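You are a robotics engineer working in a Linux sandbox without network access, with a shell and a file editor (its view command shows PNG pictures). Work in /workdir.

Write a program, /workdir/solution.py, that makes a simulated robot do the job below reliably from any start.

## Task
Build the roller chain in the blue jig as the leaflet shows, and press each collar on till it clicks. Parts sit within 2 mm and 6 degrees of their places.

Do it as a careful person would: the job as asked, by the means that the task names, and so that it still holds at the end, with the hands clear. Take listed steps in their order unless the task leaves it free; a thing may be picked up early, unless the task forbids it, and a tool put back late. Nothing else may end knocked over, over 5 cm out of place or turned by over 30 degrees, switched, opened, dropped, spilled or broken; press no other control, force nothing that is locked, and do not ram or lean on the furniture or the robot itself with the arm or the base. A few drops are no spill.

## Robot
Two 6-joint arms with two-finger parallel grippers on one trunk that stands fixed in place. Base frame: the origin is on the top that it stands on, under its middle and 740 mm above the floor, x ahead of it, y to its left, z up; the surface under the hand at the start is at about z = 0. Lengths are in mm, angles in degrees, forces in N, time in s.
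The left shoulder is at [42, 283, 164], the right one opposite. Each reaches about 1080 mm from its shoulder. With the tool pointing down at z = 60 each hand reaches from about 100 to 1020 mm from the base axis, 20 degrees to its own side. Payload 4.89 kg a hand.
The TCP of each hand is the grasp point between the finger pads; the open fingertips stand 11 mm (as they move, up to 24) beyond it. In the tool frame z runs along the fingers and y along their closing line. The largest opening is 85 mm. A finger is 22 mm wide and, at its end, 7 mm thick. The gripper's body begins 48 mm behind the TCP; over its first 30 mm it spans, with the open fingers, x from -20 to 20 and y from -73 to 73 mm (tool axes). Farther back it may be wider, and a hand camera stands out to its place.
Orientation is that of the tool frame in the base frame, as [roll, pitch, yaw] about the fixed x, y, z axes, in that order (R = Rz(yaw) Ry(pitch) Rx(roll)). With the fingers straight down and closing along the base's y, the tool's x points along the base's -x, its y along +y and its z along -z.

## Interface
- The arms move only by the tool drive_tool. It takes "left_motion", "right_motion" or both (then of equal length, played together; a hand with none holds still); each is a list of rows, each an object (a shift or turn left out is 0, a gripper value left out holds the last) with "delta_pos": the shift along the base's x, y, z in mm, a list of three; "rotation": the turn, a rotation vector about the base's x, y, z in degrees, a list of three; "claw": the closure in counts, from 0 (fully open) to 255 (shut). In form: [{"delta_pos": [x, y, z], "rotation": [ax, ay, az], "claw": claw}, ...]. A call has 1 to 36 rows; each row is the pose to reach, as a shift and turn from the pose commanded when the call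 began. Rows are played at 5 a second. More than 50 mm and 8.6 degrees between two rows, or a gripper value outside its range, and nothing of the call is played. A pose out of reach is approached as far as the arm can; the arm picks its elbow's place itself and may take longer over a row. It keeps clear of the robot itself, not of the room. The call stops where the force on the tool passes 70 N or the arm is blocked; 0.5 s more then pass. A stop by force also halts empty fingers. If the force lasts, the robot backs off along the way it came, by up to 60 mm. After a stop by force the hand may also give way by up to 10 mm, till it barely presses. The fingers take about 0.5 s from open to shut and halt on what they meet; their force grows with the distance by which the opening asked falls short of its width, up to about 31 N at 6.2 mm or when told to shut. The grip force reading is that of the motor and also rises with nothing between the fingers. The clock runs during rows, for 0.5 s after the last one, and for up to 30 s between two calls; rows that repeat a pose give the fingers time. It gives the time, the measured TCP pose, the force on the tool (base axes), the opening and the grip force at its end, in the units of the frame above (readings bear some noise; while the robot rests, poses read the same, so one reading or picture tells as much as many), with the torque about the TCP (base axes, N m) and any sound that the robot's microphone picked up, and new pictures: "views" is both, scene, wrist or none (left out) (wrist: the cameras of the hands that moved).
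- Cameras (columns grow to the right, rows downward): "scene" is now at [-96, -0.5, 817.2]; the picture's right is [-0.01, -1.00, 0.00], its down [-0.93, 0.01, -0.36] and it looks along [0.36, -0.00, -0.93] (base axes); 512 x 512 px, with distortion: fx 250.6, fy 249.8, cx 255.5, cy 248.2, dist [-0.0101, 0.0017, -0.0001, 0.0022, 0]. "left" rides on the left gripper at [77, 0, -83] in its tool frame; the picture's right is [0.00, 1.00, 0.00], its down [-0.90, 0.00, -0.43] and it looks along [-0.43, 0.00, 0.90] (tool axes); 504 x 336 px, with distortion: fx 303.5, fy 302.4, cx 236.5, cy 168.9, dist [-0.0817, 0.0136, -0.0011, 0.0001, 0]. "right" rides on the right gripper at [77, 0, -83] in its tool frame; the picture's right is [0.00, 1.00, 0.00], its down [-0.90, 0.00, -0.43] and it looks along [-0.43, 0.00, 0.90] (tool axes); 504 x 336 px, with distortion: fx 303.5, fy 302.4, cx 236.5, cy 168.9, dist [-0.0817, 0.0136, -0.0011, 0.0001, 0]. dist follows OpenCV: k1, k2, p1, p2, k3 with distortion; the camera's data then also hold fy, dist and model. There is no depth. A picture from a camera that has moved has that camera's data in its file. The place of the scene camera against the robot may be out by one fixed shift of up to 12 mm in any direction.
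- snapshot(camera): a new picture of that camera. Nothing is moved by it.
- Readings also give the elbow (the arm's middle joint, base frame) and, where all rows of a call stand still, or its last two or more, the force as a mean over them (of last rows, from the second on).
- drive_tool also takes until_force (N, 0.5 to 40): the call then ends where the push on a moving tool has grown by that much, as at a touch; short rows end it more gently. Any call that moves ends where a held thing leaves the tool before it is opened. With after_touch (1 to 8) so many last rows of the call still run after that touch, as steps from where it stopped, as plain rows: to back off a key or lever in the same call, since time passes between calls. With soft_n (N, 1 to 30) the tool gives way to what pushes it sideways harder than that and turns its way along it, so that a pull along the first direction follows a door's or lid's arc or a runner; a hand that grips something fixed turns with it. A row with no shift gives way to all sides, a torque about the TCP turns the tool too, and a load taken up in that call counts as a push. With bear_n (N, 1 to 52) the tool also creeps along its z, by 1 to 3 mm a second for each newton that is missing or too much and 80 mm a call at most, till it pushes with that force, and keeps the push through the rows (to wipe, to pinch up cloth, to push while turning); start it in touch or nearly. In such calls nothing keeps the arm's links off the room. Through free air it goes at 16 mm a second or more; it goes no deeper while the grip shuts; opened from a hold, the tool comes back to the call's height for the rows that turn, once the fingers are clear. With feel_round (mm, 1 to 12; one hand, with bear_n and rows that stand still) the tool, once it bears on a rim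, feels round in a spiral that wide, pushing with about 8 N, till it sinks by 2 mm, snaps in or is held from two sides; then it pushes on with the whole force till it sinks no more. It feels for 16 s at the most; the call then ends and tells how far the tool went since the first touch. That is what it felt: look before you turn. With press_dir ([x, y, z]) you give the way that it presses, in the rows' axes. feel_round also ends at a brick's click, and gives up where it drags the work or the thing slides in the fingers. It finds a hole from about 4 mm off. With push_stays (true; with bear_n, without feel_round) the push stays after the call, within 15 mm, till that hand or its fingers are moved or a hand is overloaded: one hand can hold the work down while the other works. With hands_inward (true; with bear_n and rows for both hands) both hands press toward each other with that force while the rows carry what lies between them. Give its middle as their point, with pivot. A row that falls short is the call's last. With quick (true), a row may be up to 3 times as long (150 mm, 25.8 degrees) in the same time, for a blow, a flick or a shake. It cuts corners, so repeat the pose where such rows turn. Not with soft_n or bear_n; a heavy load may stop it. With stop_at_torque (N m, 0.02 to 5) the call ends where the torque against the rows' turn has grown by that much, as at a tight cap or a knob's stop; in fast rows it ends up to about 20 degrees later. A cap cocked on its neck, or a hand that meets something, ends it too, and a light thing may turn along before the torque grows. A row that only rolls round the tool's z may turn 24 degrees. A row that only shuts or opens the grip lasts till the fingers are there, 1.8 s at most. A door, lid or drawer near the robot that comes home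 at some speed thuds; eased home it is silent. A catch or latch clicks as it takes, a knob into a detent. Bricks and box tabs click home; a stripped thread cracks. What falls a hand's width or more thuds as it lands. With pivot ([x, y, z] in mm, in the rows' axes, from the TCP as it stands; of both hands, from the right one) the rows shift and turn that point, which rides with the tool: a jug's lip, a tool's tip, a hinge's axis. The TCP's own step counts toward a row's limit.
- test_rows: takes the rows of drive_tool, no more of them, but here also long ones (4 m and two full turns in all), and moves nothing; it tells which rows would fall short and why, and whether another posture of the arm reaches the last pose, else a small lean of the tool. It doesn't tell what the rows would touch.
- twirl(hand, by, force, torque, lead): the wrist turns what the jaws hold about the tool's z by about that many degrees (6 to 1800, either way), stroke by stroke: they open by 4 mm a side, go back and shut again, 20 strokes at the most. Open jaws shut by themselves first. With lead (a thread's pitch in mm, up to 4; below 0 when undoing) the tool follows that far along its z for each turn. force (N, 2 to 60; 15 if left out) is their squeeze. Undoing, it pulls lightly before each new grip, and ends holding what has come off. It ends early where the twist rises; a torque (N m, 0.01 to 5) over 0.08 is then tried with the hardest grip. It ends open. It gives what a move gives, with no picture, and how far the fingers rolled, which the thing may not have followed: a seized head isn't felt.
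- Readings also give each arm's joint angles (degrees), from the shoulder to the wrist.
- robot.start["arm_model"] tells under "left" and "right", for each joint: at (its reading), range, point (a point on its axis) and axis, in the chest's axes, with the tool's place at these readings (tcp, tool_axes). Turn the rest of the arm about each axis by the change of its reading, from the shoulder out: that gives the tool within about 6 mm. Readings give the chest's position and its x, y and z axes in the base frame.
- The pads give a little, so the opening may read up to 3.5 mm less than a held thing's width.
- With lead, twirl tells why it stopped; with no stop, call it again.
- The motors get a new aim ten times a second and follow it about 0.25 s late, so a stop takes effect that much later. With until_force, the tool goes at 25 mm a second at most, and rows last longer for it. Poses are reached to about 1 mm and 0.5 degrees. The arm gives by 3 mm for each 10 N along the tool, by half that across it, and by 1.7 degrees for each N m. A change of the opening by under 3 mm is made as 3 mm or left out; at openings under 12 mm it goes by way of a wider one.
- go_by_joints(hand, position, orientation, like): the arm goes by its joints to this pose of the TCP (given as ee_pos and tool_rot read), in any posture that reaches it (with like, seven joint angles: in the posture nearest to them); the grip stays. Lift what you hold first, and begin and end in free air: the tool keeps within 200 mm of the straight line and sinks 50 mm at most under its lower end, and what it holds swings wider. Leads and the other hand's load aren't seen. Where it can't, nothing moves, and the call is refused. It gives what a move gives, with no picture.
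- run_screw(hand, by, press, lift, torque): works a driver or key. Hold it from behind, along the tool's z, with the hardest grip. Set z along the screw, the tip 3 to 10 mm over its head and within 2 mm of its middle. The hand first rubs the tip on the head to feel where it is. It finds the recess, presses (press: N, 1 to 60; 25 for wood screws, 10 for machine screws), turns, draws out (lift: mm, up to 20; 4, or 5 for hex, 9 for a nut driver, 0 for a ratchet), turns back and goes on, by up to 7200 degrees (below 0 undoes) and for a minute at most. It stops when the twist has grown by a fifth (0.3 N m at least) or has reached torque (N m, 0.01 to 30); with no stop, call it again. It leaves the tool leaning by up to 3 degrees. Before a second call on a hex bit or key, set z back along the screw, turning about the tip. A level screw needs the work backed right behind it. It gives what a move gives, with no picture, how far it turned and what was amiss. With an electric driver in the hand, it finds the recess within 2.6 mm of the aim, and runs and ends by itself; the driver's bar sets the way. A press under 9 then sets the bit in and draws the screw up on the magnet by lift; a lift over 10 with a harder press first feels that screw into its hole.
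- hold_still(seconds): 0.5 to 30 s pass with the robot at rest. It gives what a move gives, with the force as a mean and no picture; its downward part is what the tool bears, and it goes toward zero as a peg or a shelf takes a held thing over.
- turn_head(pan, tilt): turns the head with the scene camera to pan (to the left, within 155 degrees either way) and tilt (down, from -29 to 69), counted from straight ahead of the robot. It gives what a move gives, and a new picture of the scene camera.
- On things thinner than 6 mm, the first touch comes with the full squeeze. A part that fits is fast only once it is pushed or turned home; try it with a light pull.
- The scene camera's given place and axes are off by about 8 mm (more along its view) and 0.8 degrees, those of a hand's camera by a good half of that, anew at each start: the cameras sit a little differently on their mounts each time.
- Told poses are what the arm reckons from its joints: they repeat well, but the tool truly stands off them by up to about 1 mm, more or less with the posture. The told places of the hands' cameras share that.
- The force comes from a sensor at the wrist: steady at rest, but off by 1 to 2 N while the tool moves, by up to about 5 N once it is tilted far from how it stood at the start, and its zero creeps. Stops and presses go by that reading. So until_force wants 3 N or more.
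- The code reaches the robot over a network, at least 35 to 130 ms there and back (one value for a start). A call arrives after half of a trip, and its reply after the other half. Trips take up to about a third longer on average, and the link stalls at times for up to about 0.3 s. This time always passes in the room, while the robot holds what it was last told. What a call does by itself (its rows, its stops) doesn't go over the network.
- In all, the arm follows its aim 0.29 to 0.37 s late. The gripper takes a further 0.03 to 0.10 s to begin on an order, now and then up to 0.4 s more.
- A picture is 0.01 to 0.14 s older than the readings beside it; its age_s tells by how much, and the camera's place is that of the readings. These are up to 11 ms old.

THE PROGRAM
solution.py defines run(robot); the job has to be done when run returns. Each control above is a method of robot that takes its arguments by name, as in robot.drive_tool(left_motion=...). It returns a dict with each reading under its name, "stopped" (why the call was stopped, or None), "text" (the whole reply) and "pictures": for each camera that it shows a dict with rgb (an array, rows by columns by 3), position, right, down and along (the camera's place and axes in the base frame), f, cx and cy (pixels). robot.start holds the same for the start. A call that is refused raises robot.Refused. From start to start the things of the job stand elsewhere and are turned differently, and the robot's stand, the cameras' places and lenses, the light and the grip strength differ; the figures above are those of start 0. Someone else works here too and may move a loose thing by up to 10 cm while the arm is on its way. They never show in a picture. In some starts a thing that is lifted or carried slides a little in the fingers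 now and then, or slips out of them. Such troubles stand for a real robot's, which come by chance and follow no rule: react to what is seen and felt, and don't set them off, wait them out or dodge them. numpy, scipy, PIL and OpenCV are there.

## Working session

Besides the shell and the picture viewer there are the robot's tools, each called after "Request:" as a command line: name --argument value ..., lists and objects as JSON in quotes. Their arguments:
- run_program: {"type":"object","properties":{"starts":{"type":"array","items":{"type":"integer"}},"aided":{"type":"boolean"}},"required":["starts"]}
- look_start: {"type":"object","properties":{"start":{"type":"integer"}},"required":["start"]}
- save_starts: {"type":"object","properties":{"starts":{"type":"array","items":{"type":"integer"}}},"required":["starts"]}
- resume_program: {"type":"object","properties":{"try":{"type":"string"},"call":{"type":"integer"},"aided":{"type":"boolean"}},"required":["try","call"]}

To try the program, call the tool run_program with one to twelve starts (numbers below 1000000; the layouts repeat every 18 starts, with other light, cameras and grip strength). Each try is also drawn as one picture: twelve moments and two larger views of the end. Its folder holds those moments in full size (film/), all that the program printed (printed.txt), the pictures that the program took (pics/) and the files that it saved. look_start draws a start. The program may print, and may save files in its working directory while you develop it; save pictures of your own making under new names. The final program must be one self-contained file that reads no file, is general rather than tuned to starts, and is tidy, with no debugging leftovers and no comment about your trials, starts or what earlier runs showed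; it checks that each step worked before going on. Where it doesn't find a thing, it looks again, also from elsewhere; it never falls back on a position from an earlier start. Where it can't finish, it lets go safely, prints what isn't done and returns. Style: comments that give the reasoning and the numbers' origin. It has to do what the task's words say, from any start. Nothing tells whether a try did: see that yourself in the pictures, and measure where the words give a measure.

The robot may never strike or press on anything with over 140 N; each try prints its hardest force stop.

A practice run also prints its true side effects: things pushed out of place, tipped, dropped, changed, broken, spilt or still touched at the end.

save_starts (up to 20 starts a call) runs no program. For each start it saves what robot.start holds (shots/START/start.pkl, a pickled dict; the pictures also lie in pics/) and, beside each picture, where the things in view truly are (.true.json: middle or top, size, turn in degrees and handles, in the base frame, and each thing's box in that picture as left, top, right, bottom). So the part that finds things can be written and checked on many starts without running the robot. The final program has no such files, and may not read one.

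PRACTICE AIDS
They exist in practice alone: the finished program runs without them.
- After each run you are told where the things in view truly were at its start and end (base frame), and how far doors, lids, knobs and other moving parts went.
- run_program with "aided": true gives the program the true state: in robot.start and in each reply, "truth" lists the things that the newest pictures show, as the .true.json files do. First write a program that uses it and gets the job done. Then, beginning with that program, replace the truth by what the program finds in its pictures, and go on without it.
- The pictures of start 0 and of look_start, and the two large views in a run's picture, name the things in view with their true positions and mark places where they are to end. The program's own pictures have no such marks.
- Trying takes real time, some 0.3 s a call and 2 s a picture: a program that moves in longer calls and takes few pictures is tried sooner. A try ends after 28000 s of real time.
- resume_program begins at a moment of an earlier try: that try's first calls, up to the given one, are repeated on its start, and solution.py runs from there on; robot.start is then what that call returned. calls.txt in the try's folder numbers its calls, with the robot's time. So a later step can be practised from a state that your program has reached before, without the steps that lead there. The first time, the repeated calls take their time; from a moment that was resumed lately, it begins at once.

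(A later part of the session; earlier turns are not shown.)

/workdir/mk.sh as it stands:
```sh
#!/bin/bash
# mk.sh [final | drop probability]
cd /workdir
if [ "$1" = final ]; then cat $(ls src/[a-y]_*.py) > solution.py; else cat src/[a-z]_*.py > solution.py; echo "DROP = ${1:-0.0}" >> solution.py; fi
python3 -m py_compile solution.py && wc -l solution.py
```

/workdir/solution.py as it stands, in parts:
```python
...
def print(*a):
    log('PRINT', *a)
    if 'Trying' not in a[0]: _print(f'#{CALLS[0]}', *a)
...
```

```bash
cd /workdir && cat src/h_grasp.py src/z_dev.py
```

```text
# ---------------------------------------------------------------------------------------------
# Ways to take a part and to put it down
# ---------------------------------------------------------------------------------------------

WIDTH = {"pin": 2 * SHANK_RADIUS, "plate": 18.5, "link": 18.5, "collar": 2 * COLLAR_RADIUS}
# Fingertips over the part's floor: a pin is held above its centre of weight. They would ride up over a plate
# that they overlap by under 3 mm, so for a plate they are aimed to just bear on its floor.
TIPS = {"pin": 24.0, "plate": -0.5, "link": 7.0, "collar": 1.8}
SLACK = {"pin": 4.0, "plate": 0.8, "link": 4.0, "collar": 2.3}  # how much higher they may be and still hold
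PITCH_RANGE = (-42.0, 55.0)  # beyond it the camera or the housing opposite comes too near the mat


@dataclass
class Grasp:
    pose: np.ndarray
    width: float
    opening: float
    cost: float
    exact: bool  # good enough to build with; else the part is first set aside on the mat
    rights: bool = True  # else a lying pin can only be moved to where it can be stood up
    hand: str = ""


def grasp_pose(point, yaw, pitch, shift, tips, width, slack=math.inf):
    """Fingers round a point, moved by shift along their width, their lowest corner at height tips.

    Leaning pads reach far down only near that corner: at the point, their edge is at most slack above it.
    """
    axes, low = tool_axes(make_pose(point, yaw, pitch)), math.copysign(11, pitch)
    corner = point - (shift + low) * axes[:, 0]
    corner += axes[:, 2] * (tips - corner[2]) / axes[2, 2]
    rise = gap(corner, point) * abs(math.tan(math.radians(pitch)))
    if rise > slack:
        corner[:2] += (point - corner)[:2] * (1 - slack / rise)
    return make_pose(corner + low * axes[:, 0] - tip_reach(width) * axes[:, 2], yaw, pitch)


def grasps_of(part):
    if part.lying:
        return [*righting_grasps(part), *(moving_grasps(part) if part.kind == "pin" else ())]
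    # Only on the mat or the rest is a part's height known well enough to build with at once.
    exact = part.lean < 1 and (abs(part.floor) < 1 or (part.kind == "plate" and abs(part.floor - REST_TOP) < 1))
    return round_grasps(part, exact) if part.kind in ROUND else long_grasps(part, exact)


def round_grasps(part, exact):
    """From any side; in a tight place with the part off the pads' middle, or with the tool leaning."""
    width, lifts = WIDTH[part.kind], (0, 7) if part.kind == "pin" else (0,)
    upright = product((0,), (0, 5, -5), lifts, (10, 6))
    leaning = [(pitch, 6 * np.sign(pitch), 0, 8) for pitch in (8, -8, 15, -15, 30, -30, 42)]
    for (pitch, shift, lift, spare), yaw in product([*upright, *leaning], range(0, 360, 15)):
        pose = grasp_pose(part.middle, yaw, pitch, shift, part.floor + TIPS[part.kind] + lift, width, SLACK[part.kind])
        # A pin's fingers open wider than its head, so that they clear it in a pocket's rim too.
        yield Grasp(pose, width, max(width, 2 * HEAD_RADIUS) + spare, abs(pitch) + abs(shift) + lift + 10 - spare,
                    exact and pitch == 0)


def long_grasps(part, exact):
    """By the waist if there is room, else with the tool leaning away, by one eye or by both ends."""
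    def grasp(along, yaw, pitch, width, opening, cost, exact=False):
        point = part.middle + along * part.axes[:, 0]
        # On a part that leans on something, the tips lie flush with its underside.
        slope = math.degrees(math.asin(part.axes[:, 2] @ heading(yaw)))
        tips = max(part.floor, point[2] - HEIGHT[kind] / 2 - 11 * abs(part.axes[2, 0])) + TIPS[kind]
        slack = SLACK[kind] if pitch and width != WIDTH[kind] else math.inf
        return Grasp(grasp_pose(point, yaw, pitch + slope, 0, tips, width, slack), width, opening, cost, exact)

    kind, ahead, level = part.kind, bearing(part.axes[:, 0]), part.lean < 1
    for yaw, pitch in product((ahead, ahead + 180), (0, 5, -5, 15, -15, 25, -25, 38, -38)):
        # The pads meet the hollow waist with their two edges, and the higher one would ride up over a plate.
        if kind == "link" or pitch == 0:
            yield grasp(0, yaw, pitch, WIDTH[kind], 31, 3 * abs(pitch), exact and abs(pitch) < 10)
        if level:
            yield grasp(0, yaw + 90, pitch, LENGTH, 85, 20 + abs(pitch))
        # Taken askew, a part turns square to the pads as they shut.
        for side, askew in product((1, -1), (0, 20, -20, 35, -35) if level else (0,)):
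            yield grasp(side * PITCH / 2, yaw + askew, pitch, 2 * EYE_RADIUS, 33 + abs(askew) / 2,
                        30 + abs(pitch) + 2 * abs(askew))


def righting_grasps(part):
    """Across a part on its side, with the tool leaning so that it can swing the part upright."""
    kind, ahead = part.kind, bearing(part.axes[:, 2])
    width = WIDTH[kind] if kind in ROUND else LENGTH
    point = part.origin + 28 * part.axes[:, 2] if kind == "pin" else part.middle
    for yaw, pitch, aside, spare in product((ahead, ahead + 180), (-35, 50, -25, -10, 25, 0), (0, 4, -4, 8, -8), (11, 7)):
        # The pads' lowest corners reach under the point, which so lies equally far from both their edges.
        inset = (point[2] - part.floor) / (abs(math.sin(math.radians(pitch))) + math.cos(math.radians(pitch)))
        pose = grasp_pose(point, yaw, pitch, aside - np.sign(pitch) * max(0.0, 11 - inset), part.floor + 0.8, width)
        needed = upright_pitch(squared(part.into(pose[:3], tool_axes(pose))))
        # Let go within 40 degrees of upright, any part but a pin falls the right way.
        short = abs(needed - np.clip(needed, *PITCH_RANGE))
        if short < (12 if kind == "pin" else 40):
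            yield Grasp(pose, width, min(85, width + spare), short + aside ** 2 / 2 + 11 - spare, False)


def moving_grasps(pin):
    """Where a lying pin can't be swung upright, it is moved first: by its shank, its head or both its ends."""
    # Leaning pads would ride up over the tapered tip.
    shank = [(along, 0, pitch, 0, WIDTH["pin"]) for along, pitch in (*product((28, 17), (0, 20, -20)), (37, 0), (44, 0))]
    ends = [(HEIGHT["pin"] / 2, 90, 0, shift, HEIGHT["pin"]) for shift in (0, 7, -7)]
    head = (-5, 0, 0, 0, 2 * HEAD_RADIUS)
    for (along, turned, pitch, shift, width), flip, spare in product((*shank, *ends, head), (0, 180), (11, 6)):
        pose = grasp_pose(pin.origin + along * pin.axes[:, 2], bearing(pin.axes[:, 2]) + turned + flip, pitch, shift,
                          pin.floor + 0.8, width, slack=2.0)
        cost = 100 + abs(along - 25) + abs(shift) + abs(pitch) + 11 - spare
        yield Grasp(pose, width, width + spare, cost, exact=False, rights=False)


def pushes_of(part):
    """Poses of the shut fingertips just behind a part, each with the way in which they push it."""
    body, first = part.body, bearing(part.axes[:, 2 if part.kind == "pin" else 0])
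    for way, turned, pitch in product(first + np.arange(0, 360, 30), range(0, 360, 45), (0, 20, -20, 35, -35)):
        ahead = heading(way)
        rear = (body @ ahead).min()
        tips = body[body @ ahead < rear + 8, 2].min() + 0.8
        pose = grasp_pose(np.r_[part.middle[:2], tips], way + turned, pitch, -11 * np.sign(pitch), tips, 0)
        fingers = pose[:3] + finger_points(0) @ tool_axes(pose).T
        front = (fingers @ ahead)[fingers[:, 2] < body[:, 2].max() + 2].max()
        # The sloping end of a leaning finger would ride up over the part.
        if pitch * tool_axes(pose)[:, 0] @ ahead < 0.1:
            yield pose + np.r_[(rear - front - 3) * ahead, 0, 0], ahead


def squared(held):
    """A part in the tool frame, as the flat pads centre it and turn it square to themselves."""
    closing = np.array([0.0, 1.0, 0.0])
    if held.kind in ROUND and abs(held.axes[1, 2]) < 0.7:
        across = closing - held.axes[:, 2] * held.axes[1, 2]
    else:
        nearest = np.argmax(abs(held.axes[1]))
        across = held.axes[:, nearest] * np.sign(held.axes[1, nearest])
    held = held.moved(-closing * held.middle[1], np.degrees(np.cross(across / np.linalg.norm(across), closing)))
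    # All but a pin are the same either way up.
    flip = held.kind != "pin" and abs(wrap(upright_pitch(held) - np.mean(PITCH_RANGE))) > 90
    return held.moved(np.zeros(3), 180 * flip * closing)


def upright_pitch(held):
    """The tool's pitch at which the held part stands upright."""
    return math.degrees(math.atan2(held.axes[0, 2], -held.axes[2, 2]))


def hanging(held, pitch):
    """The held part about the TCP, with the tool at yaw 0 and that pitch."""
    return held.out_of(np.zeros(3), tool_axes(make_pose((0, 0, 0), 0, pitch)))


def seating_poses(held, seat):
    """The poses that put the held part on its seat, either way round."""
    pitch = upright_pitch(held)
    level = hanging(held, pitch)
    first = bearing(seat.axes[:, 0]) - (0 if held.kind in ROUND else bearing(level.axes[:, 0]))
    return [make_pose(seat.origin - turn(UP, yaw) @ level.origin, yaw, pitch)
            for yaw in first + np.arange(0, 360, 30 if held.kind in ROUND else 180)]




# ======== development wrapper ========
import pickle, traceback, time as _time
np.set_printoptions(precision=1, suppress=True, linewidth=200)
LOG = []
def log(*a):
    LOG.append(' '.join(str(x) for x in a))
def _f(x):
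    if isinstance(x, Part): return f"{x.kind}{x.middle.round(1).tolist()} y{bearing(x.axes[:,0]):.0f} l{x.lean:.0f} s{x.score:.2f}"
    if isinstance(x, Grasp): return f"G({x.hand} {x.pose.round(1).tolist()} o{x.opening} c{x.cost:.0f} {'E' if x.exact else 'rough'})"
    if isinstance(x, np.ndarray): return str(x.round(1).tolist())
    if isinstance(x, Picture): return 'pic'
    if isinstance(x, (tuple, list)): return '(' + ', '.join(_f(y) for y in x) + ')'
    if isinstance(x, float): return f'{x:.2f}'
    return str(x)
LIMIT = [560]; CALLS = [0]; JOB = []; FRESH = [False]; RNG = []; DROP = 0.0
def dump():
    import copy
    j = copy.copy(JOB[0]); j.robot = None; j.arms = copy.copy(j.arms); j.arms.robot = None
    if j.bench is None: return
    j.bench = j.arms.bench = copy.copy(j.bench); j.bench.overviews = []
    def plain(o):
        if type(o).__module__ == __name__ or type(o).__name__ in ('Job', 'Arms', 'Bench', 'Leaflet', 'Part', 'Camera', 'Grasp'):
            return ('__obj__', type(o).__name__, plain(o.__dict__))
        if isinstance(o, dict): return {k: plain(v) for k, v in o.items() if k != 'pictures' and isinstance(k, str)}
        if type(o) in (list, tuple): return type(o)(plain(v) for v in o)
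        return o
    import gzip
    with gzip.open(f's{CALLS[0]:03d}.pkl.gz', 'wb', 1) as f: pickle.dump(plain(j), f)
def _held(): return _f(JOB[0].held) + ' ' + _f(JOB[0].grasp)
def _wrap(owner, name, args=True):
    fn = getattr(owner, name) if isinstance(owner, type) else owner[name]
    def w(*a, **k):
        b = a[1:] if isinstance(owner, type) else a
        try: r = fn(*a, **k)
        except Exception as e:
            log(f"#{CALLS[0]} {name}", _f(b) if args else '', 'RAISED', repr(e)); dump(); raise
        if name == 'take': FRESH[0] = True
        log(f"#{CALLS[0]} {name}", _f(b) if args else '', '->', _held() if name == 'take' else _f(r)); return r
    setattr(owner, name, w) if isinstance(owner, type) else owner.__setitem__(name, w)
for _n in ('look_at', 'take', 'nudge', 'set_aside', 'has_slid', 'insert', 'sits', 'press', 'handiest', 'check_pins'): _wrap(Job, _n)
for _n in ('measure', 'calibrate'): _wrap(globals(), _n, False)
class Spy:
    def __init__(s, r): s.r, s.start, s.Refused, s.n = r, r.start, r.Refused, 0
    def __getattr__(s, n):
        def f(**k):
            h = 'left' if 'left_motion' in k else 'right'
            s.n += 1
            if s.n == LIMIT[0]: raise GiveUp('dev limit')
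            drop = n == 'drive_tool' and JOB[0].arms.holding and FRESH[0] and 'until_force' not in k and len(k[h + '_motion']) > 4
            if drop: FRESH[0] = False
            if drop and RNG[0].random() < DROP:
                rows = k[h + '_motion']; m = int(RNG[0].integers(3, min(len(rows), 11)))
                rows = [dict(r) for r in rows[:m + 2]]
                for r in rows[m - 1:]: r['claw'] = claw_for(min(85, JOB[0].arms.holding + 12))
                s.r.drive_tool(**{h + '_motion': rows}, views='none')
                L = dict(s.r.drive_tool(**{h + '_motion': [{'claw': 255}] * 4}, views='wrist')); CALLS[0] += 2
                L['stopped'] = 'injected'; log('DROPPED', JOB[0].held.kind, [(t['centre'], t['yaw'], t['tilt']) for t in L.get('truth', []) if JOB[0].held.kind in t['name'] and 'centre' in t and gap(t['centre'], L[h + '_ee_pos']) < 100 and t['name'][-4:] not in ('rest', 'oard')])
            else:
                L = getattr(s.r, n)(**k); CALLS[0] += 1
            extra = [l[:130] for l in L['text'].split('\n') if l.startswith('heard') or 'out of reach' in l or (l.startswith('stopped') and 'as much as was asked' not in l)]
            if n == 'drive_tool':
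                log(f"   #{CALLS[0]} t{L['time']:.0f} {h[0]} n{len(k[h+'_motion'])}", L[h + '_ee_pos'], f"y{wrap(L[h+'_tool_rot'][2]-180):.0f} w{L[h+'_width']}", 'F' + str(L[h + '_wrist_force']) if 'until_force' in k or 'bear_n' in k else '', 'TOUCH' if L['stopped'] else '', 'PIC' if L.get('pictures') else '', *extra)
            if L.get('pictures'):
                pickle.dump({'L': L, 'cams': {h: c.__dict__ for h, c in JOB[0].arms.cameras.items()}}, open(f'c{CALLS[0]:03d}.pkl', 'wb'))
            return L
        return f
_init = Job.__init__
def _init2(self, robot): JOB.append(self); _init(self, robot)
Job.__init__ = _init2
_print = print
def print(*a):
    log('PRINT', *a)
    if 'Trying' not in a[0]: _print(f'#{CALLS[0]}', *a)
_run = run
def run(robot):
    RNG.append(np.random.default_rng(int(1000 * np.abs(robot.start['left_ee_pos']).sum())))
    try: _run(Spy(robot))
    except Exception: log(traceback.format_exc()); _print(traceback.format_exc()[-600:])
    finally:
        open('log.txt', 'w').write('\n'.join(LOG))
        j = JOB[0]; _print('time', j.arms.reply['time'], 'calls', CALLS[0])
        pickle.dump({'jigs': j.jigs, 'cams': {h: c.__dict__ for h, c in j.arms.cameras.items()}}, open('cal.pkl', 'wb'))
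```

```bash
cd /workdir && sed -n 1,260p src/i_job.py
```

```text
# ---------------------------------------------------------------------------------------------
# The job
# ---------------------------------------------------------------------------------------------

# The leaflet's steps, as each part's seat in the jig's frame.
SEATS = [Part(kind, np.array([x, 0.0, z]), np.eye(3)) for kind, places, z in (
    ("pin", POCKETS, POCKET_FLOOR), ("plate", (-50, 50), JIG_TOP), ("link", (-100, 0, 100), 18.2),
    ("plate", (-50, 50), 38.3), ("collar", POCKETS, 42.4)) for x in places]
NEEDED = Counter(seat.kind for seat in SEATS)
PIN_TOP = POCKET_FLOOR + HEIGHT["pin"]
TRIES = 30  # steps for one seat, which include clearing the jig and standing parts up
LOOKS = 110  # searching views for one seat: enough to go over the whole mat twice
DETOUR = 80  # what it costs to set a part aside first; it rises each time, lest that go on for ever


def cramp(room):
    """What it costs to have only so much room."""
    return max(0.0, COMFORT - room) ** 2 / 5 if room > 2 else math.inf


def like(pose, others, distance, angle):
    """How many of the other poses are within that distance and that yaw of this one."""
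    return sum(np.linalg.norm(pose[:3] - other[:3]) < distance and abs(wrap(pose[3] - other[3])) < angle for other in others)


class Job:
    def __init__(self, robot):
        self.robot, self.arms = robot, Arms(robot)
        self.bench = self.cells = self.mat = self.unsearched = None
        self.held = self.grasp = None  # the part in the tool frame, and how it was taken
        self.jigs = {}  # the jig as each arm reckons it
        self.used_views, self.failed_views, self.failed_grasps, self.nudges = [], [], [], []  # poses not to repeat
        self.filled, self.clicks = [], {}  # seats, and for each collar that was pressed whether it clicked
        self.looks_left, self.detour = LOOKS, DETOUR
        self.shaken = False  # something has fallen near the jig

    # ----- Getting to know the bench -----

    def prepare(self):
        arms = self.arms
        arms.wake()
        scene, jig = self.find_jig()
        self.bench = arms.bench = Bench(scene, jig)
        # The left arm goes first: it has no wall beside it, and the wall's place isn't yet sure.
        arms.swing("right", IDLE_SWING)
        arms.hand = "left"
        pictures = self.calibrate(jig)
        align(scene, self.jigs["left"])
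        self.bench = arms.bench = Bench(scene, self.jigs["left"])
        self.cells = self.bench.points[::8, ::8]
        x, y = self.cells[..., 0], self.cells[..., 1]
        # Parts may lie anywhere on the mat before the leaflets, even just inside the fence.
        self.mat = (x > 10) & (x < 580) & (y < self.bench.jig[0][1] + 430)
        for leaflet in self.bench.leaflets:
            self.mat &= leaflet.distance(self.cells) > 0
        self.unsearched = 1.0 * self.mat
        for picture in pictures:
            self.note(picture)
        arms.use("right")
        for picture in self.calibrate(self.jigs["left"]):
            self.note(picture)

    def find_jig(self):
        pan, tilt = self.robot.start["head pan, tilt"]
        for looks in ((), (pan - 20, tilt - 8), (pan + 20, tilt - 8), (0, 50)):
            reply = self.robot.turn_head(pan=looks[0], tilt=looks[1]) if looks else self.robot.snapshot(camera="scene")
            scene = Picture(reply["pictures"]["scene"], Camera())
            balance([scene])
            jig = find_jig(scene, (50, -600), (600, 400))
            if jig:
                return scene, jig
        raise GiveUp("the jig wasn't found")

    def calibrate(self, jig):
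        """Looks at the jig from three sides, and from places far apart along it, which fixes its yaw."""
        arms, hand = self.arms, self.arms.hand
        side, pictures = SIDE[hand], []
        views = ((20, 0, 200, 0), (0, -130 * side, 110, 0), (0, 130 * side, 110, 0), (0, 40 * side, 110, 90 * side),
                 (0, 0, 110, -90 * side))
        for lift in (0, 30):
            for x, y, z, yaw in views:
                nearby = (make_pose(jig[0] + (x + dx, y + dy * side, z + lift), yaw + turned)
                          for dx, dy, turned in sorted(product((0, 25, 50), range(0, 201, 25), (0, 20, -20)),
                                                       key=lambda shift: np.abs(shift).sum()))
                view = next((pose for pose in nearby if arms.room(hand, pose) > 20), None)
                if view is not None:
                    arms.travel(view, lowest=110, look=True)
                    pictures.append(arms.picture)
            if len(pictures) >= 3:
                self.jigs[hand], agreement = calibrate(pictures, jig)
                if agreement > 0.7:
                    return pictures
        raise GiveUp(f"the {hand} hand's camera couldn't be calibrated on the jig")

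    def view_quality(self, pose):
        """How well each cell shows from a pose: best a little ahead of the point under the camera."""
        best = pose[:3] - 10 * heading(pose[3])
        return np.exp(-((self.cells[..., :2] - best[:2]) ** 2).sum(2) / (0.85 * pose[2]) ** 2)

    def note(self, picture, close_to=None):
        seen, bare = self.bench.note(picture, close_to)
        empty = cv2.erode(bare.astype(np.uint8), disc(6))[::8, ::8] > 0
        quality = self.view_quality(pose_of(*picture.tool))
        self.unsearched *= np.where(empty, 0, 1 - quality * np.where(seen[::8, ::8], 0.9, 0.3))

    def suspect(self, place):
        """A part has gone from here, and is most likely near."""
        near = np.exp(-((self.cells[..., :2] - place[:2]) ** 2).sum(2) / 130 ** 2)
        self.unsearched = np.maximum(self.unsearched, self.mat * 3 * near)

    def search(self):
        """Looks where most is still unseen, until all parts are known or nothing is left to see."""
        arms, bench = self.arms, self.bench
        while self.looks_left and NEEDED - Counter(part.kind for part in bench.trusted() + bench.built):
            views = []
            for x, y, yaw in product((120, 190, 260, 330, 400, 460), self.cells[0, ::4, 1], range(0, 360, 45)):
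                pose = make_pose((x, y, 220), yaw)
                ahead = (self.cells - pose[:3]) @ heading(yaw)
                gain = (self.unsearched * self.view_quality(pose) * (ahead > -85)).sum()
                gain *= 0.3 ** like(pose, self.used_views, 40, 30)
                for hand in SIDE:
                    way = gap(pose, arms.pose) + 2 * abs(unwound(hand, pose)[3] - arms.pose[3]) if hand == arms.hand else 3000
                    if gain > 2:
                        views.append((gain / (1500 + way), hand, pose))
            views.sort(key=lambda view: -view[0])
            hand, pose = next(((hand, pose) for _, hand, pose in views if arms.room(hand, pose) > 20), (None, None))
            if hand is None:
                return
            self.used_views.append(pose)
            self.looks_left -= 1
            with suppress(NoWay):
                arms.use(hand)
                arms.travel(pose, opening=85, look=True)
                self.note(arms.picture)

    # ----- Taking a part -----

    def seating(self, hand, held, seat, yaw):
        """The cost and the pose of the best way to seat the held part, coming from that yaw."""
        return min(((cramp(self.arms.room(hand, pose)) + abs(unwound(hand, pose)[3] - yaw) / 60, pose)
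                    for pose in seating_poses(held, seat.out_of(*self.jigs[hand]))), key=lambda way: way[0])

    def best_grasp(self, part, seat, hands=tuple(SIDE), least=1.0):
        """Weighs the room for arm and fingers, a change of hands and a detour over the mat."""
        arms, relief = self.arms, Relief(self.bench, part.middle, part)
        options = []
        for grasp in grasps_of(part):
            room = relief.room(grasp.pose, grasp.opening)
            if room < least:
                continue
            grasp.cost += 2 * max(0.0, 8 - max(room, 0)) ** 1.5
            grasp.cost += 30 * like(grasp.pose, self.failed_grasps, 15, 25)
            for hand in hands:
                turning = abs(unwound(hand, grasp.pose)[3] - arms.pose[3]) / 30 if hand == arms.hand else 25
                options.append(replace(grasp, hand=hand, cost=grasp.cost + turning))
        best = None
        for grasp in sorted(options, key=lambda grasp: grasp.cost):
            if best and grasp.cost > best.cost:
                break
            grasp.cost += cramp(min(arms.room(grasp.hand, at_height(grasp.pose, z)) for z in (grasp.pose[2], 70, 120)))
            if grasp.cost < (best.cost if best else math.inf) and seat:
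                held = part.into(grasp.pose[:3], tool_axes(grasp.pose))
                extra = self.seating(grasp.hand, held, seat, unwound(grasp.hand, grasp.pose)[3])[0] if grasp.exact else math.inf
                grasp.exact, grasp.cost = extra < self.detour, grasp.cost + min(extra, self.detour)
            if grasp.cost < (best.cost if best else math.inf):
                best = grasp
        return best

    def look_at(self, part, grasp, z):
        """A close look, from as nearly over the grasp as room and a clear sight allow.

        Gives the picture, and the part if it is found in it.
        """
        arms, bench = self.arms, self.bench
        arms.use(grasp.hand)
        relief, best = Relief(bench, part.middle, part), (math.inf, None)
        aside, lower = (0, 20, -20, 45, -45, 70, -70), (0, -40) if z > HOVER_Z + 40 else (0, 30)
        offsets = np.array(list(product(aside, aside, lower, range(-180, 180, 30), {0, grasp.pose[4]})))
        for offset in sorted(offsets, key=lambda offset: abs(offset).sum()):
            pose, cost = make_pose((*part.middle[:2], z), grasp.pose[3]) + offset, abs(offset).sum() / 10
            if cost < best[0]:
                cost += cramp(arms.room(grasp.hand, pose)) + 20 * like(pose, self.failed_views, 50, 50)
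            if cost < best[0]:
                view = bench.overviews[-1].foreseen((pose[:3], tool_axes(pose)), grasp.opening)
                cost += 80 * (relief.hidden(part, view.eye) + 1 - view.shows(part.body, border=15).mean())
                best = (cost, pose) if cost < best[0] else best
        if best[1] is None:
            raise Trouble(f"there is no room to look at the {part.kind}")
        arms.travel(best[1], opening=grasp.opening, look=True)
        self.failed_views.append(best[1])
        picture = arms.picture
        self.note(picture, close_to=part.middle)
        again = [other for other in bench.loose if other.kind == part.kind and gap(other.middle, part.middle) < 25]
        return picture, min(again, key=lambda other: gap(other.middle, part.middle), default=None)

    def examine(self, part, seat):
        """The part as measured from close by."""
        bench = self.bench

        def plan():
            # What hasn't been seen from close by counts as an obstacle, so the fingers' room is no bar yet.
            grasp = self.best_grasp(part, seat, least=-math.inf)
            if grasp is None:
                bench.refuted.append(part)
                raise Trouble(f"the {part.kind} is out of reach")
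            return grasp

        earlier = list(self.failed_views)
        far, found = self.look_at(part, plan(), 190)
        if found:
            part = found
            near, found = self.look_at(part, plan(), HOVER_Z)
            bench.loose = [other for other in bench.loose if other is not found]
            found = measure([far, near], found or part, bench.floors(part))
        if not found or found.score < 0.55:
            bench.refuted.append(part)
            self.suspect(part.middle)
            raise Trouble(f"the {part.kind} isn't where it was")
        self.failed_views = earlier
        bench.loose.append(found)
        return found

    def nudge(self, part):
        """Frees a part that can't be gripped: the shut fingertips push it to where it can be."""
        arms, bench = self.arms, self.bench
        relief = Relief(bench, part.middle, part, by_feel=False)
        bench.loose.remove(part)

        @cache
        def outcome(shift):
            steps = np.linspace(0, 1, 5)[1:, None] * shift
            bumps = sum(np.mean(relief.clearance(part.body + step, part.floor + 2) < 1) for step in steps)
            grasp = self.best_grasp(part.moved(shift), None)
            return 60 * bumps + (min(grasp.cost, 240) if grasp else 300) / 3 + np.linalg.norm(shift) / 10

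        def cost(start, end):
            fingers = sum(max(0.0, 4 - relief.room(pose, 0)) ** 2 for pose in np.linspace(start, end, 5))
            arm = min(arms.room(arms.hand, at_height(pose, z)) for pose in (start, end) for z in (start[2], HOVER_Z))
            return 3 * fingers + cramp(arm) / 4 + abs(start[4]) / 2 + 30 * like(start, self.nudges, 15, 360)

        ways = [(cost(start, start + np.r_[shift, 0, 0]) + outcome(tuple(shift)), start, shift)
                for start, ahead in pushes_of(part) if relief.room(start, 0) >= 1 for shift in (25 * ahead, 48 * ahead)]
        price, start, shift = min(ways, key=lambda way: way[0], default=(math.inf, None, 0 * UP))
        bench.loose.append(part.moved(shift / 2))
        if price == math.inf:
            raise Trouble(f"there is no room to take the {part.kind}")
        self.nudges.append(start)
        self.failed_grasps = [pose for pose in self.failed_grasps if gap(pose, part.middle) > 60]
        start = unwound(arms.hand, start)
        arms.travel(at_height(start, start[2] + HEIGHT[part.kind] + 15), opening=0)
        # The height of a part that leans is unsure, so the floor beside it is felt for.
        arms.go(at_height(start, start[2] - 3 * (1 < part.lean < 50)), step=5, touch=4)
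        if arms.tool()[0][2] < start[2] + 3:
            arms.go(arms.pose + np.r_[shift, 0, 0], step=5, touch=8)
            arms.go(arms.pose - np.r_[shift / 10, 0, 0])
        arms.rise()

    def take(self, part, seat):
        """Picks the part up, for that seat if there is one."""
        arms, bench = self.arms, self.bench
```

```bash
cd /workdir && sed -n 260,520p src/i_job.py
```

```text
        arms, bench = self.arms, self.bench
        part = self.examine(part, seat)
        grasp = self.best_grasp(part, seat, [arms.hand])
        if grasp is None or sum(gap(pose, part.middle) < 40 for pose in self.failed_grasps) >= 3:
            self.nudge(part)
            raise Trouble(f"the {part.kind} had to be pushed free")
        pose = unwound(arms.hand, grasp.pose)
        arms.travel(at_height(pose, pose[2] + HEIGHT[part.kind] + 15), opening=grasp.opening)
        self.failed_grasps.append(pose)
        # A floor that was only estimated is felt for.
        if arms.go(at_height(pose, pose[2] - 5 * (part.floor > 1 and not grasp.exact)), step=5, touch=5):
            # Fingers that met a floor but are well down the part's sides can still lift it.
            short = arms.tool()[0][2] - pose[2]
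            tips = pose[2] + short + (finger_points(grasp.width) @ tool_axes(pose)[2]).min()
            if short > 3 and (short > 8 or tips > part.body[:, 2].max() - 2):
                raise Trouble(f"the fingers met something on the way to the {part.kind}")
            grasp.exact &= short <= 3
        try:
            arms.grip(grasp.width, grasp.width if grasp.exact else min(grasp.width, WIDTH[part.kind]))
        except Trouble:
            arms.release(grasp.opening)
            raise
        bench.loose.remove(part)
        self.held, self.grasp = squared(part.into(*arms.tool())), grasp

    # ----- Putting it down -----

    @property
    def carrying_height(self):
        return max(HOVER_Z, CLEAR_Z + np.linalg.norm(self.held.body[:, ::2], axis=1).max()
                   if abs(self.grasp.pose[4]) > 10 else CLEAR_Z + self.held.body[:, 2].max())

    def free_place(self, pitch):
        """The nearest pose that puts the held part on free mat, where the left arm reaches it well."""
        def can_be_stood_up(pose):
            grasp = self.best_grasp(settled(self.held.out_of(pose[:3], tool_axes(pose))), None, least=6)
            return grasp is not None and grasp.rights and grasp.cost < 70

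        arms, bench, level = self.arms, self.bench, hanging(self.held, pitch)
        fingers = finger_points(arms.width) @ tool_axes(make_pose((0, 0, 0), 0, pitch))[2]
        height = -min(level.floor, fingers.min())
        space = cv2.distanceTransform(bench.bare.astype(np.uint8), cv2.DIST_L2, 5)[::8, ::8] * bench.CELL
        for other in bench.loose:
            space = np.minimum(space, np.linalg.norm(self.cells[..., None, :2] - other.body[::4, :2], axis=3).min(2))
        space -= 0 if level.kind in ROUND else PITCH / 2
        costs = np.linalg.norm(self.cells - arms.pose[:3] * (1, 1, 0), axis=2) + 12 * np.maximum(0, 55 - space)
        for spot in self.cells[space > 25][np.argsort(costs[space > 25])]:
            if min(arms.room("left", make_pose(spot + z * UP, yaw)) for z in (30, 130) for yaw in (0, -90)) < COMFORT:
                continue
            poses = [unwound(arms.hand, make_pose(spot + height * UP - turn(UP, yaw) @ (level.middle * (1, 1, 0)), yaw, pitch))
                     for yaw in arms.pose[3] + np.arange(0, 360, 20)]
            poses = [pose for pose in poses if min(arms.room(arms.hand, at_height(pose, z)) for z in (height, 120)) > 18]
            relief = Relief(bench, spot) if poses else None
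            for pose in sorted(poses, key=lambda pose: abs(pose[3] - arms.pose[3])):
                if relief.room(pose, self.grasp.opening) > 6 and (not level.lying or can_be_stood_up(pose)):
                    return pose
        return None

    def set_aside(self):
        """Stands the held part upright on the mat; where the arm can't lean so far, it is only moved."""
        arms, pitch = self.arms, float(np.clip(upright_pitch(self.held), *PITCH_RANGE))
        pitches = (pitch, 0.8 * pitch, self.grasp.pose[4]) if self.grasp.rights else (self.grasp.pose[4],)
        pose = next((pose for pose in map(self.free_place, pitches) if pose is not None), None)
        if pose is None:
            raise Trouble("there is no free place on the mat")
        arms.travel(at_height(pose, pose[2] + 14), self.carrying_height)
        arms.go(at_height(pose, pose[2] - 8), step=2.5, touch=4)
        self.bench.loose.append(settled(self.held.out_of(*arms.tool())))
        self.let_go()
        self.detour += DETOUR / 2
        arms.rise()

    def let_go(self):
        """A grasp counts as failed until it has brought its part to a place."""
        self.arms.release(self.grasp.opening)
        self.failed_grasps.pop()

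    def has_slid(self):
        """Whether the newest picture shows the held part elsewhere in the fingers than it was taken."""
        picture = self.arms.picture
        expected = self.held.out_of(*picture.tool)
        found = fit_part([picture], expected, (2, 0.4, 0.3, 0, 4, 0.5), (5, 3, 2, 1.5), picture.tool[1])
        moved = np.linalg.norm(picture.pixels(found.body) - picture.pixels(expected.body), axis=1)
        return found.score < 0.55 or moved.mean() > 4

    def insert(self, seat):
        """Lowers the held part on to its seat by feel and lets go, unless it has slid or won't go on."""
        arms, kind = self.arms, self.held.kind
        pose = unwound(arms.hand, self.seating(arms.hand, self.held, seat, arms.pose[3])[1])
        way_in = JIG_TOP - POCKET_FLOOR if kind == "pin" else PIN_TOP - seat.origin[2]
        arms.clicked = False
        try:
            arms.travel(at_height(pose, self.carrying_height), self.carrying_height, look=True)
            if self.has_slid():
                raise Trouble(f"the {kind} has slid in the fingers")
            # The part's place is least sure along the fingers' width, so a miss is sought there first.
            for shift in ((0, 0), (1, 0), (-1, 0), (0, 0.8), (0, -0.8), (2, 0), (-2, 0)):
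                aim = pose + np.r_[tool_axes(pose)[:, :2] @ shift * (0.8 if kind == "pin" else 1.3), 0, 0]
                over = at_height(aim, pose[2] + way_in + 5)
                arms.go(over)
                arms.go(at_height(aim, pose[2] - 2), step=3, touch=6)
                # A pin that missed stands 3.8 mm higher, on the pocket's rim; the others 12 mm or more.
                if arms.tool()[0][2] - pose[2] < (2.6 if kind == "pin" else 4):
                    break
                arms.rise(over[2])
            else:
                raise Trouble(f"the {kind} wouldn't go on to its seat")
            self.let_go()
        except Slipped:
            # Lost over its seat, it may have dropped on to it.
            if gap(arms.pose, pose) > 30:
                raise
            self.shaken = True
        arms.rise()
        arms.go(at_height(pose, HOVER_Z), opening=self.grasp.opening, look=True)
        if not self.sits(seat):
            raise Slipped(f"the {kind} isn't on its seat")
        self.set_filled([*self.filled, seat])

    def sits(self, seat):
        """Whether the newest picture shows a part on that seat."""
        picture, target = self.arms.picture, seat.out_of(*self.jigs[self.arms.hand])
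        found = fit_part([picture], target, (1.5, 1.5, 0, 0, 0, 0 if seat.kind in ROUND else 2), (4, 3, 2, 1.5))
        # An empty pocket or a bare pin has round edges too, but not the part's colour.
        colour = picture.at(picture.colour(COLOUR[seat.kind]), found.origin + FACE[seat.kind] @ found.axes.T)
        return found.score > 0.58 and colour.mean() > 0.5 and gap(found.origin, target.origin) < 2.2

    def set_filled(self, seats):
        self.filled, self.bench.built = seats, [seat.out_of(*self.bench.jig) for seat in seats]
        self.looks_left, self.detour = LOOKS, DETOUR

    def over(self, seat):
        """A roomy pose over a seat for the working hand, turned as little as need be."""
        arms = self.arms
        place = seat.out_of(*self.jigs[arms.hand]).origin
        poses = [unwound(arms.hand, make_pose((*place[:2], HOVER_Z), arms.pose[3] + turned)) for turned in range(0, 360, 30)]
        return min(poses, key=lambda pose: cramp(arms.room(arms.hand, pose)) + abs(pose[3] - arms.pose[3]) / 30)

    def check_pins(self):
        """A falling part may have knocked over a pin that no plate holds yet."""
        for seat in self.filled:
            held = any(other.kind == "plate" and gap(other.origin, seat.origin) < PITCH for other in self.filled)
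            if seat.kind == "pin" and not held:
                self.arms.travel(self.over(seat), opening=85, look=True)
                if not self.sits(seat):
                    self.set_filled([other for other in self.filled if other is not seat])
                    self.suspect(self.arms.pose)
        self.shaken = False

    def press(self, seat):
        """A gripped collar slides in the pads before it clicks, so the fingertips push on its top."""
        arms = self.arms
        pose = at_height(self.over(seat), seat.top[2] + tip_reach(0))
        # Collars click at about 21 N; 40 N is the most that a touch may be set to.
        for force in (30, 36, 40):
            if arms.clicked:
                break
            arms.travel(at_height(pose, pose[2] + 10), opening=2 * SHANK_RADIUS + 3)
            # The arm gives 0.3 mm for each N, so the aim lies that much deeper.
            arms.go(at_height(pose, pose[2] - 0.3 * force - 4), step=1.5, touch=force)
            arms.rise()
        self.clicks[seat] = arms.clicked

    # ----- The steps -----

    def handiest(self, parts, seat):
        def cost(part):
            grasp = self.best_grasp(part, seat, least=-math.inf)
            unsure = 200 * (1 - part.score) + 100 * self.bench.doubt(part)
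            return grasp.cost + gap(part.middle, self.arms.pose) / 40 + unsure if grasp else math.inf
        return min(parts, key=cost)

    def work_on(self, seat):
        """Does the next thing that this seat needs."""
        arms, bench = self.arms, self.bench
        if arms.holding:
            return self.set_aside()
        if seat in self.filled:
            return self.press(seat)
        self.search()
        if not any(part.kind == seat.kind for part in bench.trusted()):
            self.unsearched = 1.0 * self.mat
            self.search()
        wanted = {other.kind for other in SEATS if other not in self.filled}
        blocking = [part for part in bench.trusted() if part.kind in wanted and bench.in_the_way(part)]
        parts = [part for part in bench.loose if part.kind == seat.kind]
        if blocking:
            self.take(self.handiest(blocking, None), None)
        elif self.shaken:
            self.check_pins()
        elif parts:
            self.take(self.handiest(parts, seat), seat)
            if self.grasp.exact:
                self.insert(seat)
        else:
            raise GiveUp(f"no {seat.kind} was found")

    def build(self):
        """Works on the first seat of the leaflet that isn't done, until none is left."""
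        tries = Counter()
        while seat := next((seat for seat in SEATS if seat not in (self.clicks if seat.kind == "collar" else self.filled)), None):
            tries[seat] += 1
            if tries[seat] > TRIES:
                raise GiveUp(f"a {seat.kind} couldn't be put in")
            try:
                self.work_on(seat)
            except Trouble as trouble:
                print(f"Trying again, as {trouble}.")
                if isinstance(trouble, Slipped):
                    self.suspect(self.arms.pose)
                    self.shaken |= gap(self.arms.pose, self.bench.jig[0]) < 200
                    if self.held.kind == "plate":
                        self.bench.plate_falls.append(self.arms.pose)
                with suppress(Trouble):
                    self.arms.rise()

    def finish(self):
        """Puts down what is still held, if need be right where the hand is, and parks."""
        arms = self.arms
        with suppress(Trouble):
            if arms.holding:
                self.set_aside()
        with suppress(Trouble):
            if arms.holding:
                arms.go(at_height(arms.pose, 10), step=4, touch=4)
        with suppress(Trouble):
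            if arms.holding:
                arms.release(self.grasp.opening)
            arms.rise()
            if self.bench:
                arms.travel(parked(arms.hand, 0))


def run(robot):
    job = Job(robot)
    try:
        job.prepare()
        job.build()
    except (GiveUp, Trouble) as reason:
        print(f"Not done: {reason}.")
    job.finish()
    print(f"{len(job.filled)} of {len(SEATS)} parts are in, and {sum(job.clicks.values())} of {NEEDED['collar']} collars clicked.")
```

```bash
cd /workdir && cp -r src src_bak6 && ./mk.sh final && awk 'length>120 {print FILENAME": "FNR": "length}' src/[a-y]_*.py; python3 -m pyflakes solution.py 2>&1 | head; python3 - <<'E'
import ast,re
src=open('/workdir/solution.py').read()
t=ast.parse(src)
names=set()
for n in ast.walk(t):
    if isinstance(n,(ast.FunctionDef,ast.ClassDef)): names.add(n.name)
    if isinstance(n,ast.Name) and isinstance(n.ctx,ast.Store): names.add(n.id)
    if isinstance(n,ast.Attribute) and isinstance(n.ctx,ast.Store): names.add(n.attr)
    if isinstance(n,ast.alias): names.add(n.asname or n.name)
    if isinstance(n,ast.arg): names.add(n.arg)
for k in sorted(names):
    c=len(re.findall(r'\b'+re.escape(k)+r'\b',src))
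    if c<2: print(k,c)
E
cat ed.py
```

```text
1888 solution.py
src/d_find.py: 61: 122
src/d_find.py: 144: 128
src/d_find.py: 152: 127
src/d_find.py: 253: 128
src/f_bench.py: 31: 127
src/f_bench.py: 61: 126
src/g_motion.py: 129: 127
src/h_grasp.py: 86: 122
src/h_grasp.py: 100: 121
src/i_job.py: 23: 125
src/i_job.py: 122: 126
src/i_job.py: 163: 128
src/i_job.py: 309: 127
src/i_job.py: 311: 121
src/i_job.py: 395: 125
src/i_job.py: 460: 130
src/i_job.py: 501: 131
python3.13: No module named pyflakes
run 1
def sub(f,old,new):
    f='/workdir/src/'+f; s=open(f).read(); assert s.count(old)==1,(f,old,s.count(old)); open(f,'w').write(s.replace(old,new))
def cut(f,a,b,new):
    f='/workdir/src/'+f; s=open(f).read(); assert s.count(a)==1,(f,a,s.count(a)); i=s.index(a); j=s.index(b,i) if b else len(s); open(f,'w').write(s[:i]+new+s[j:])
```

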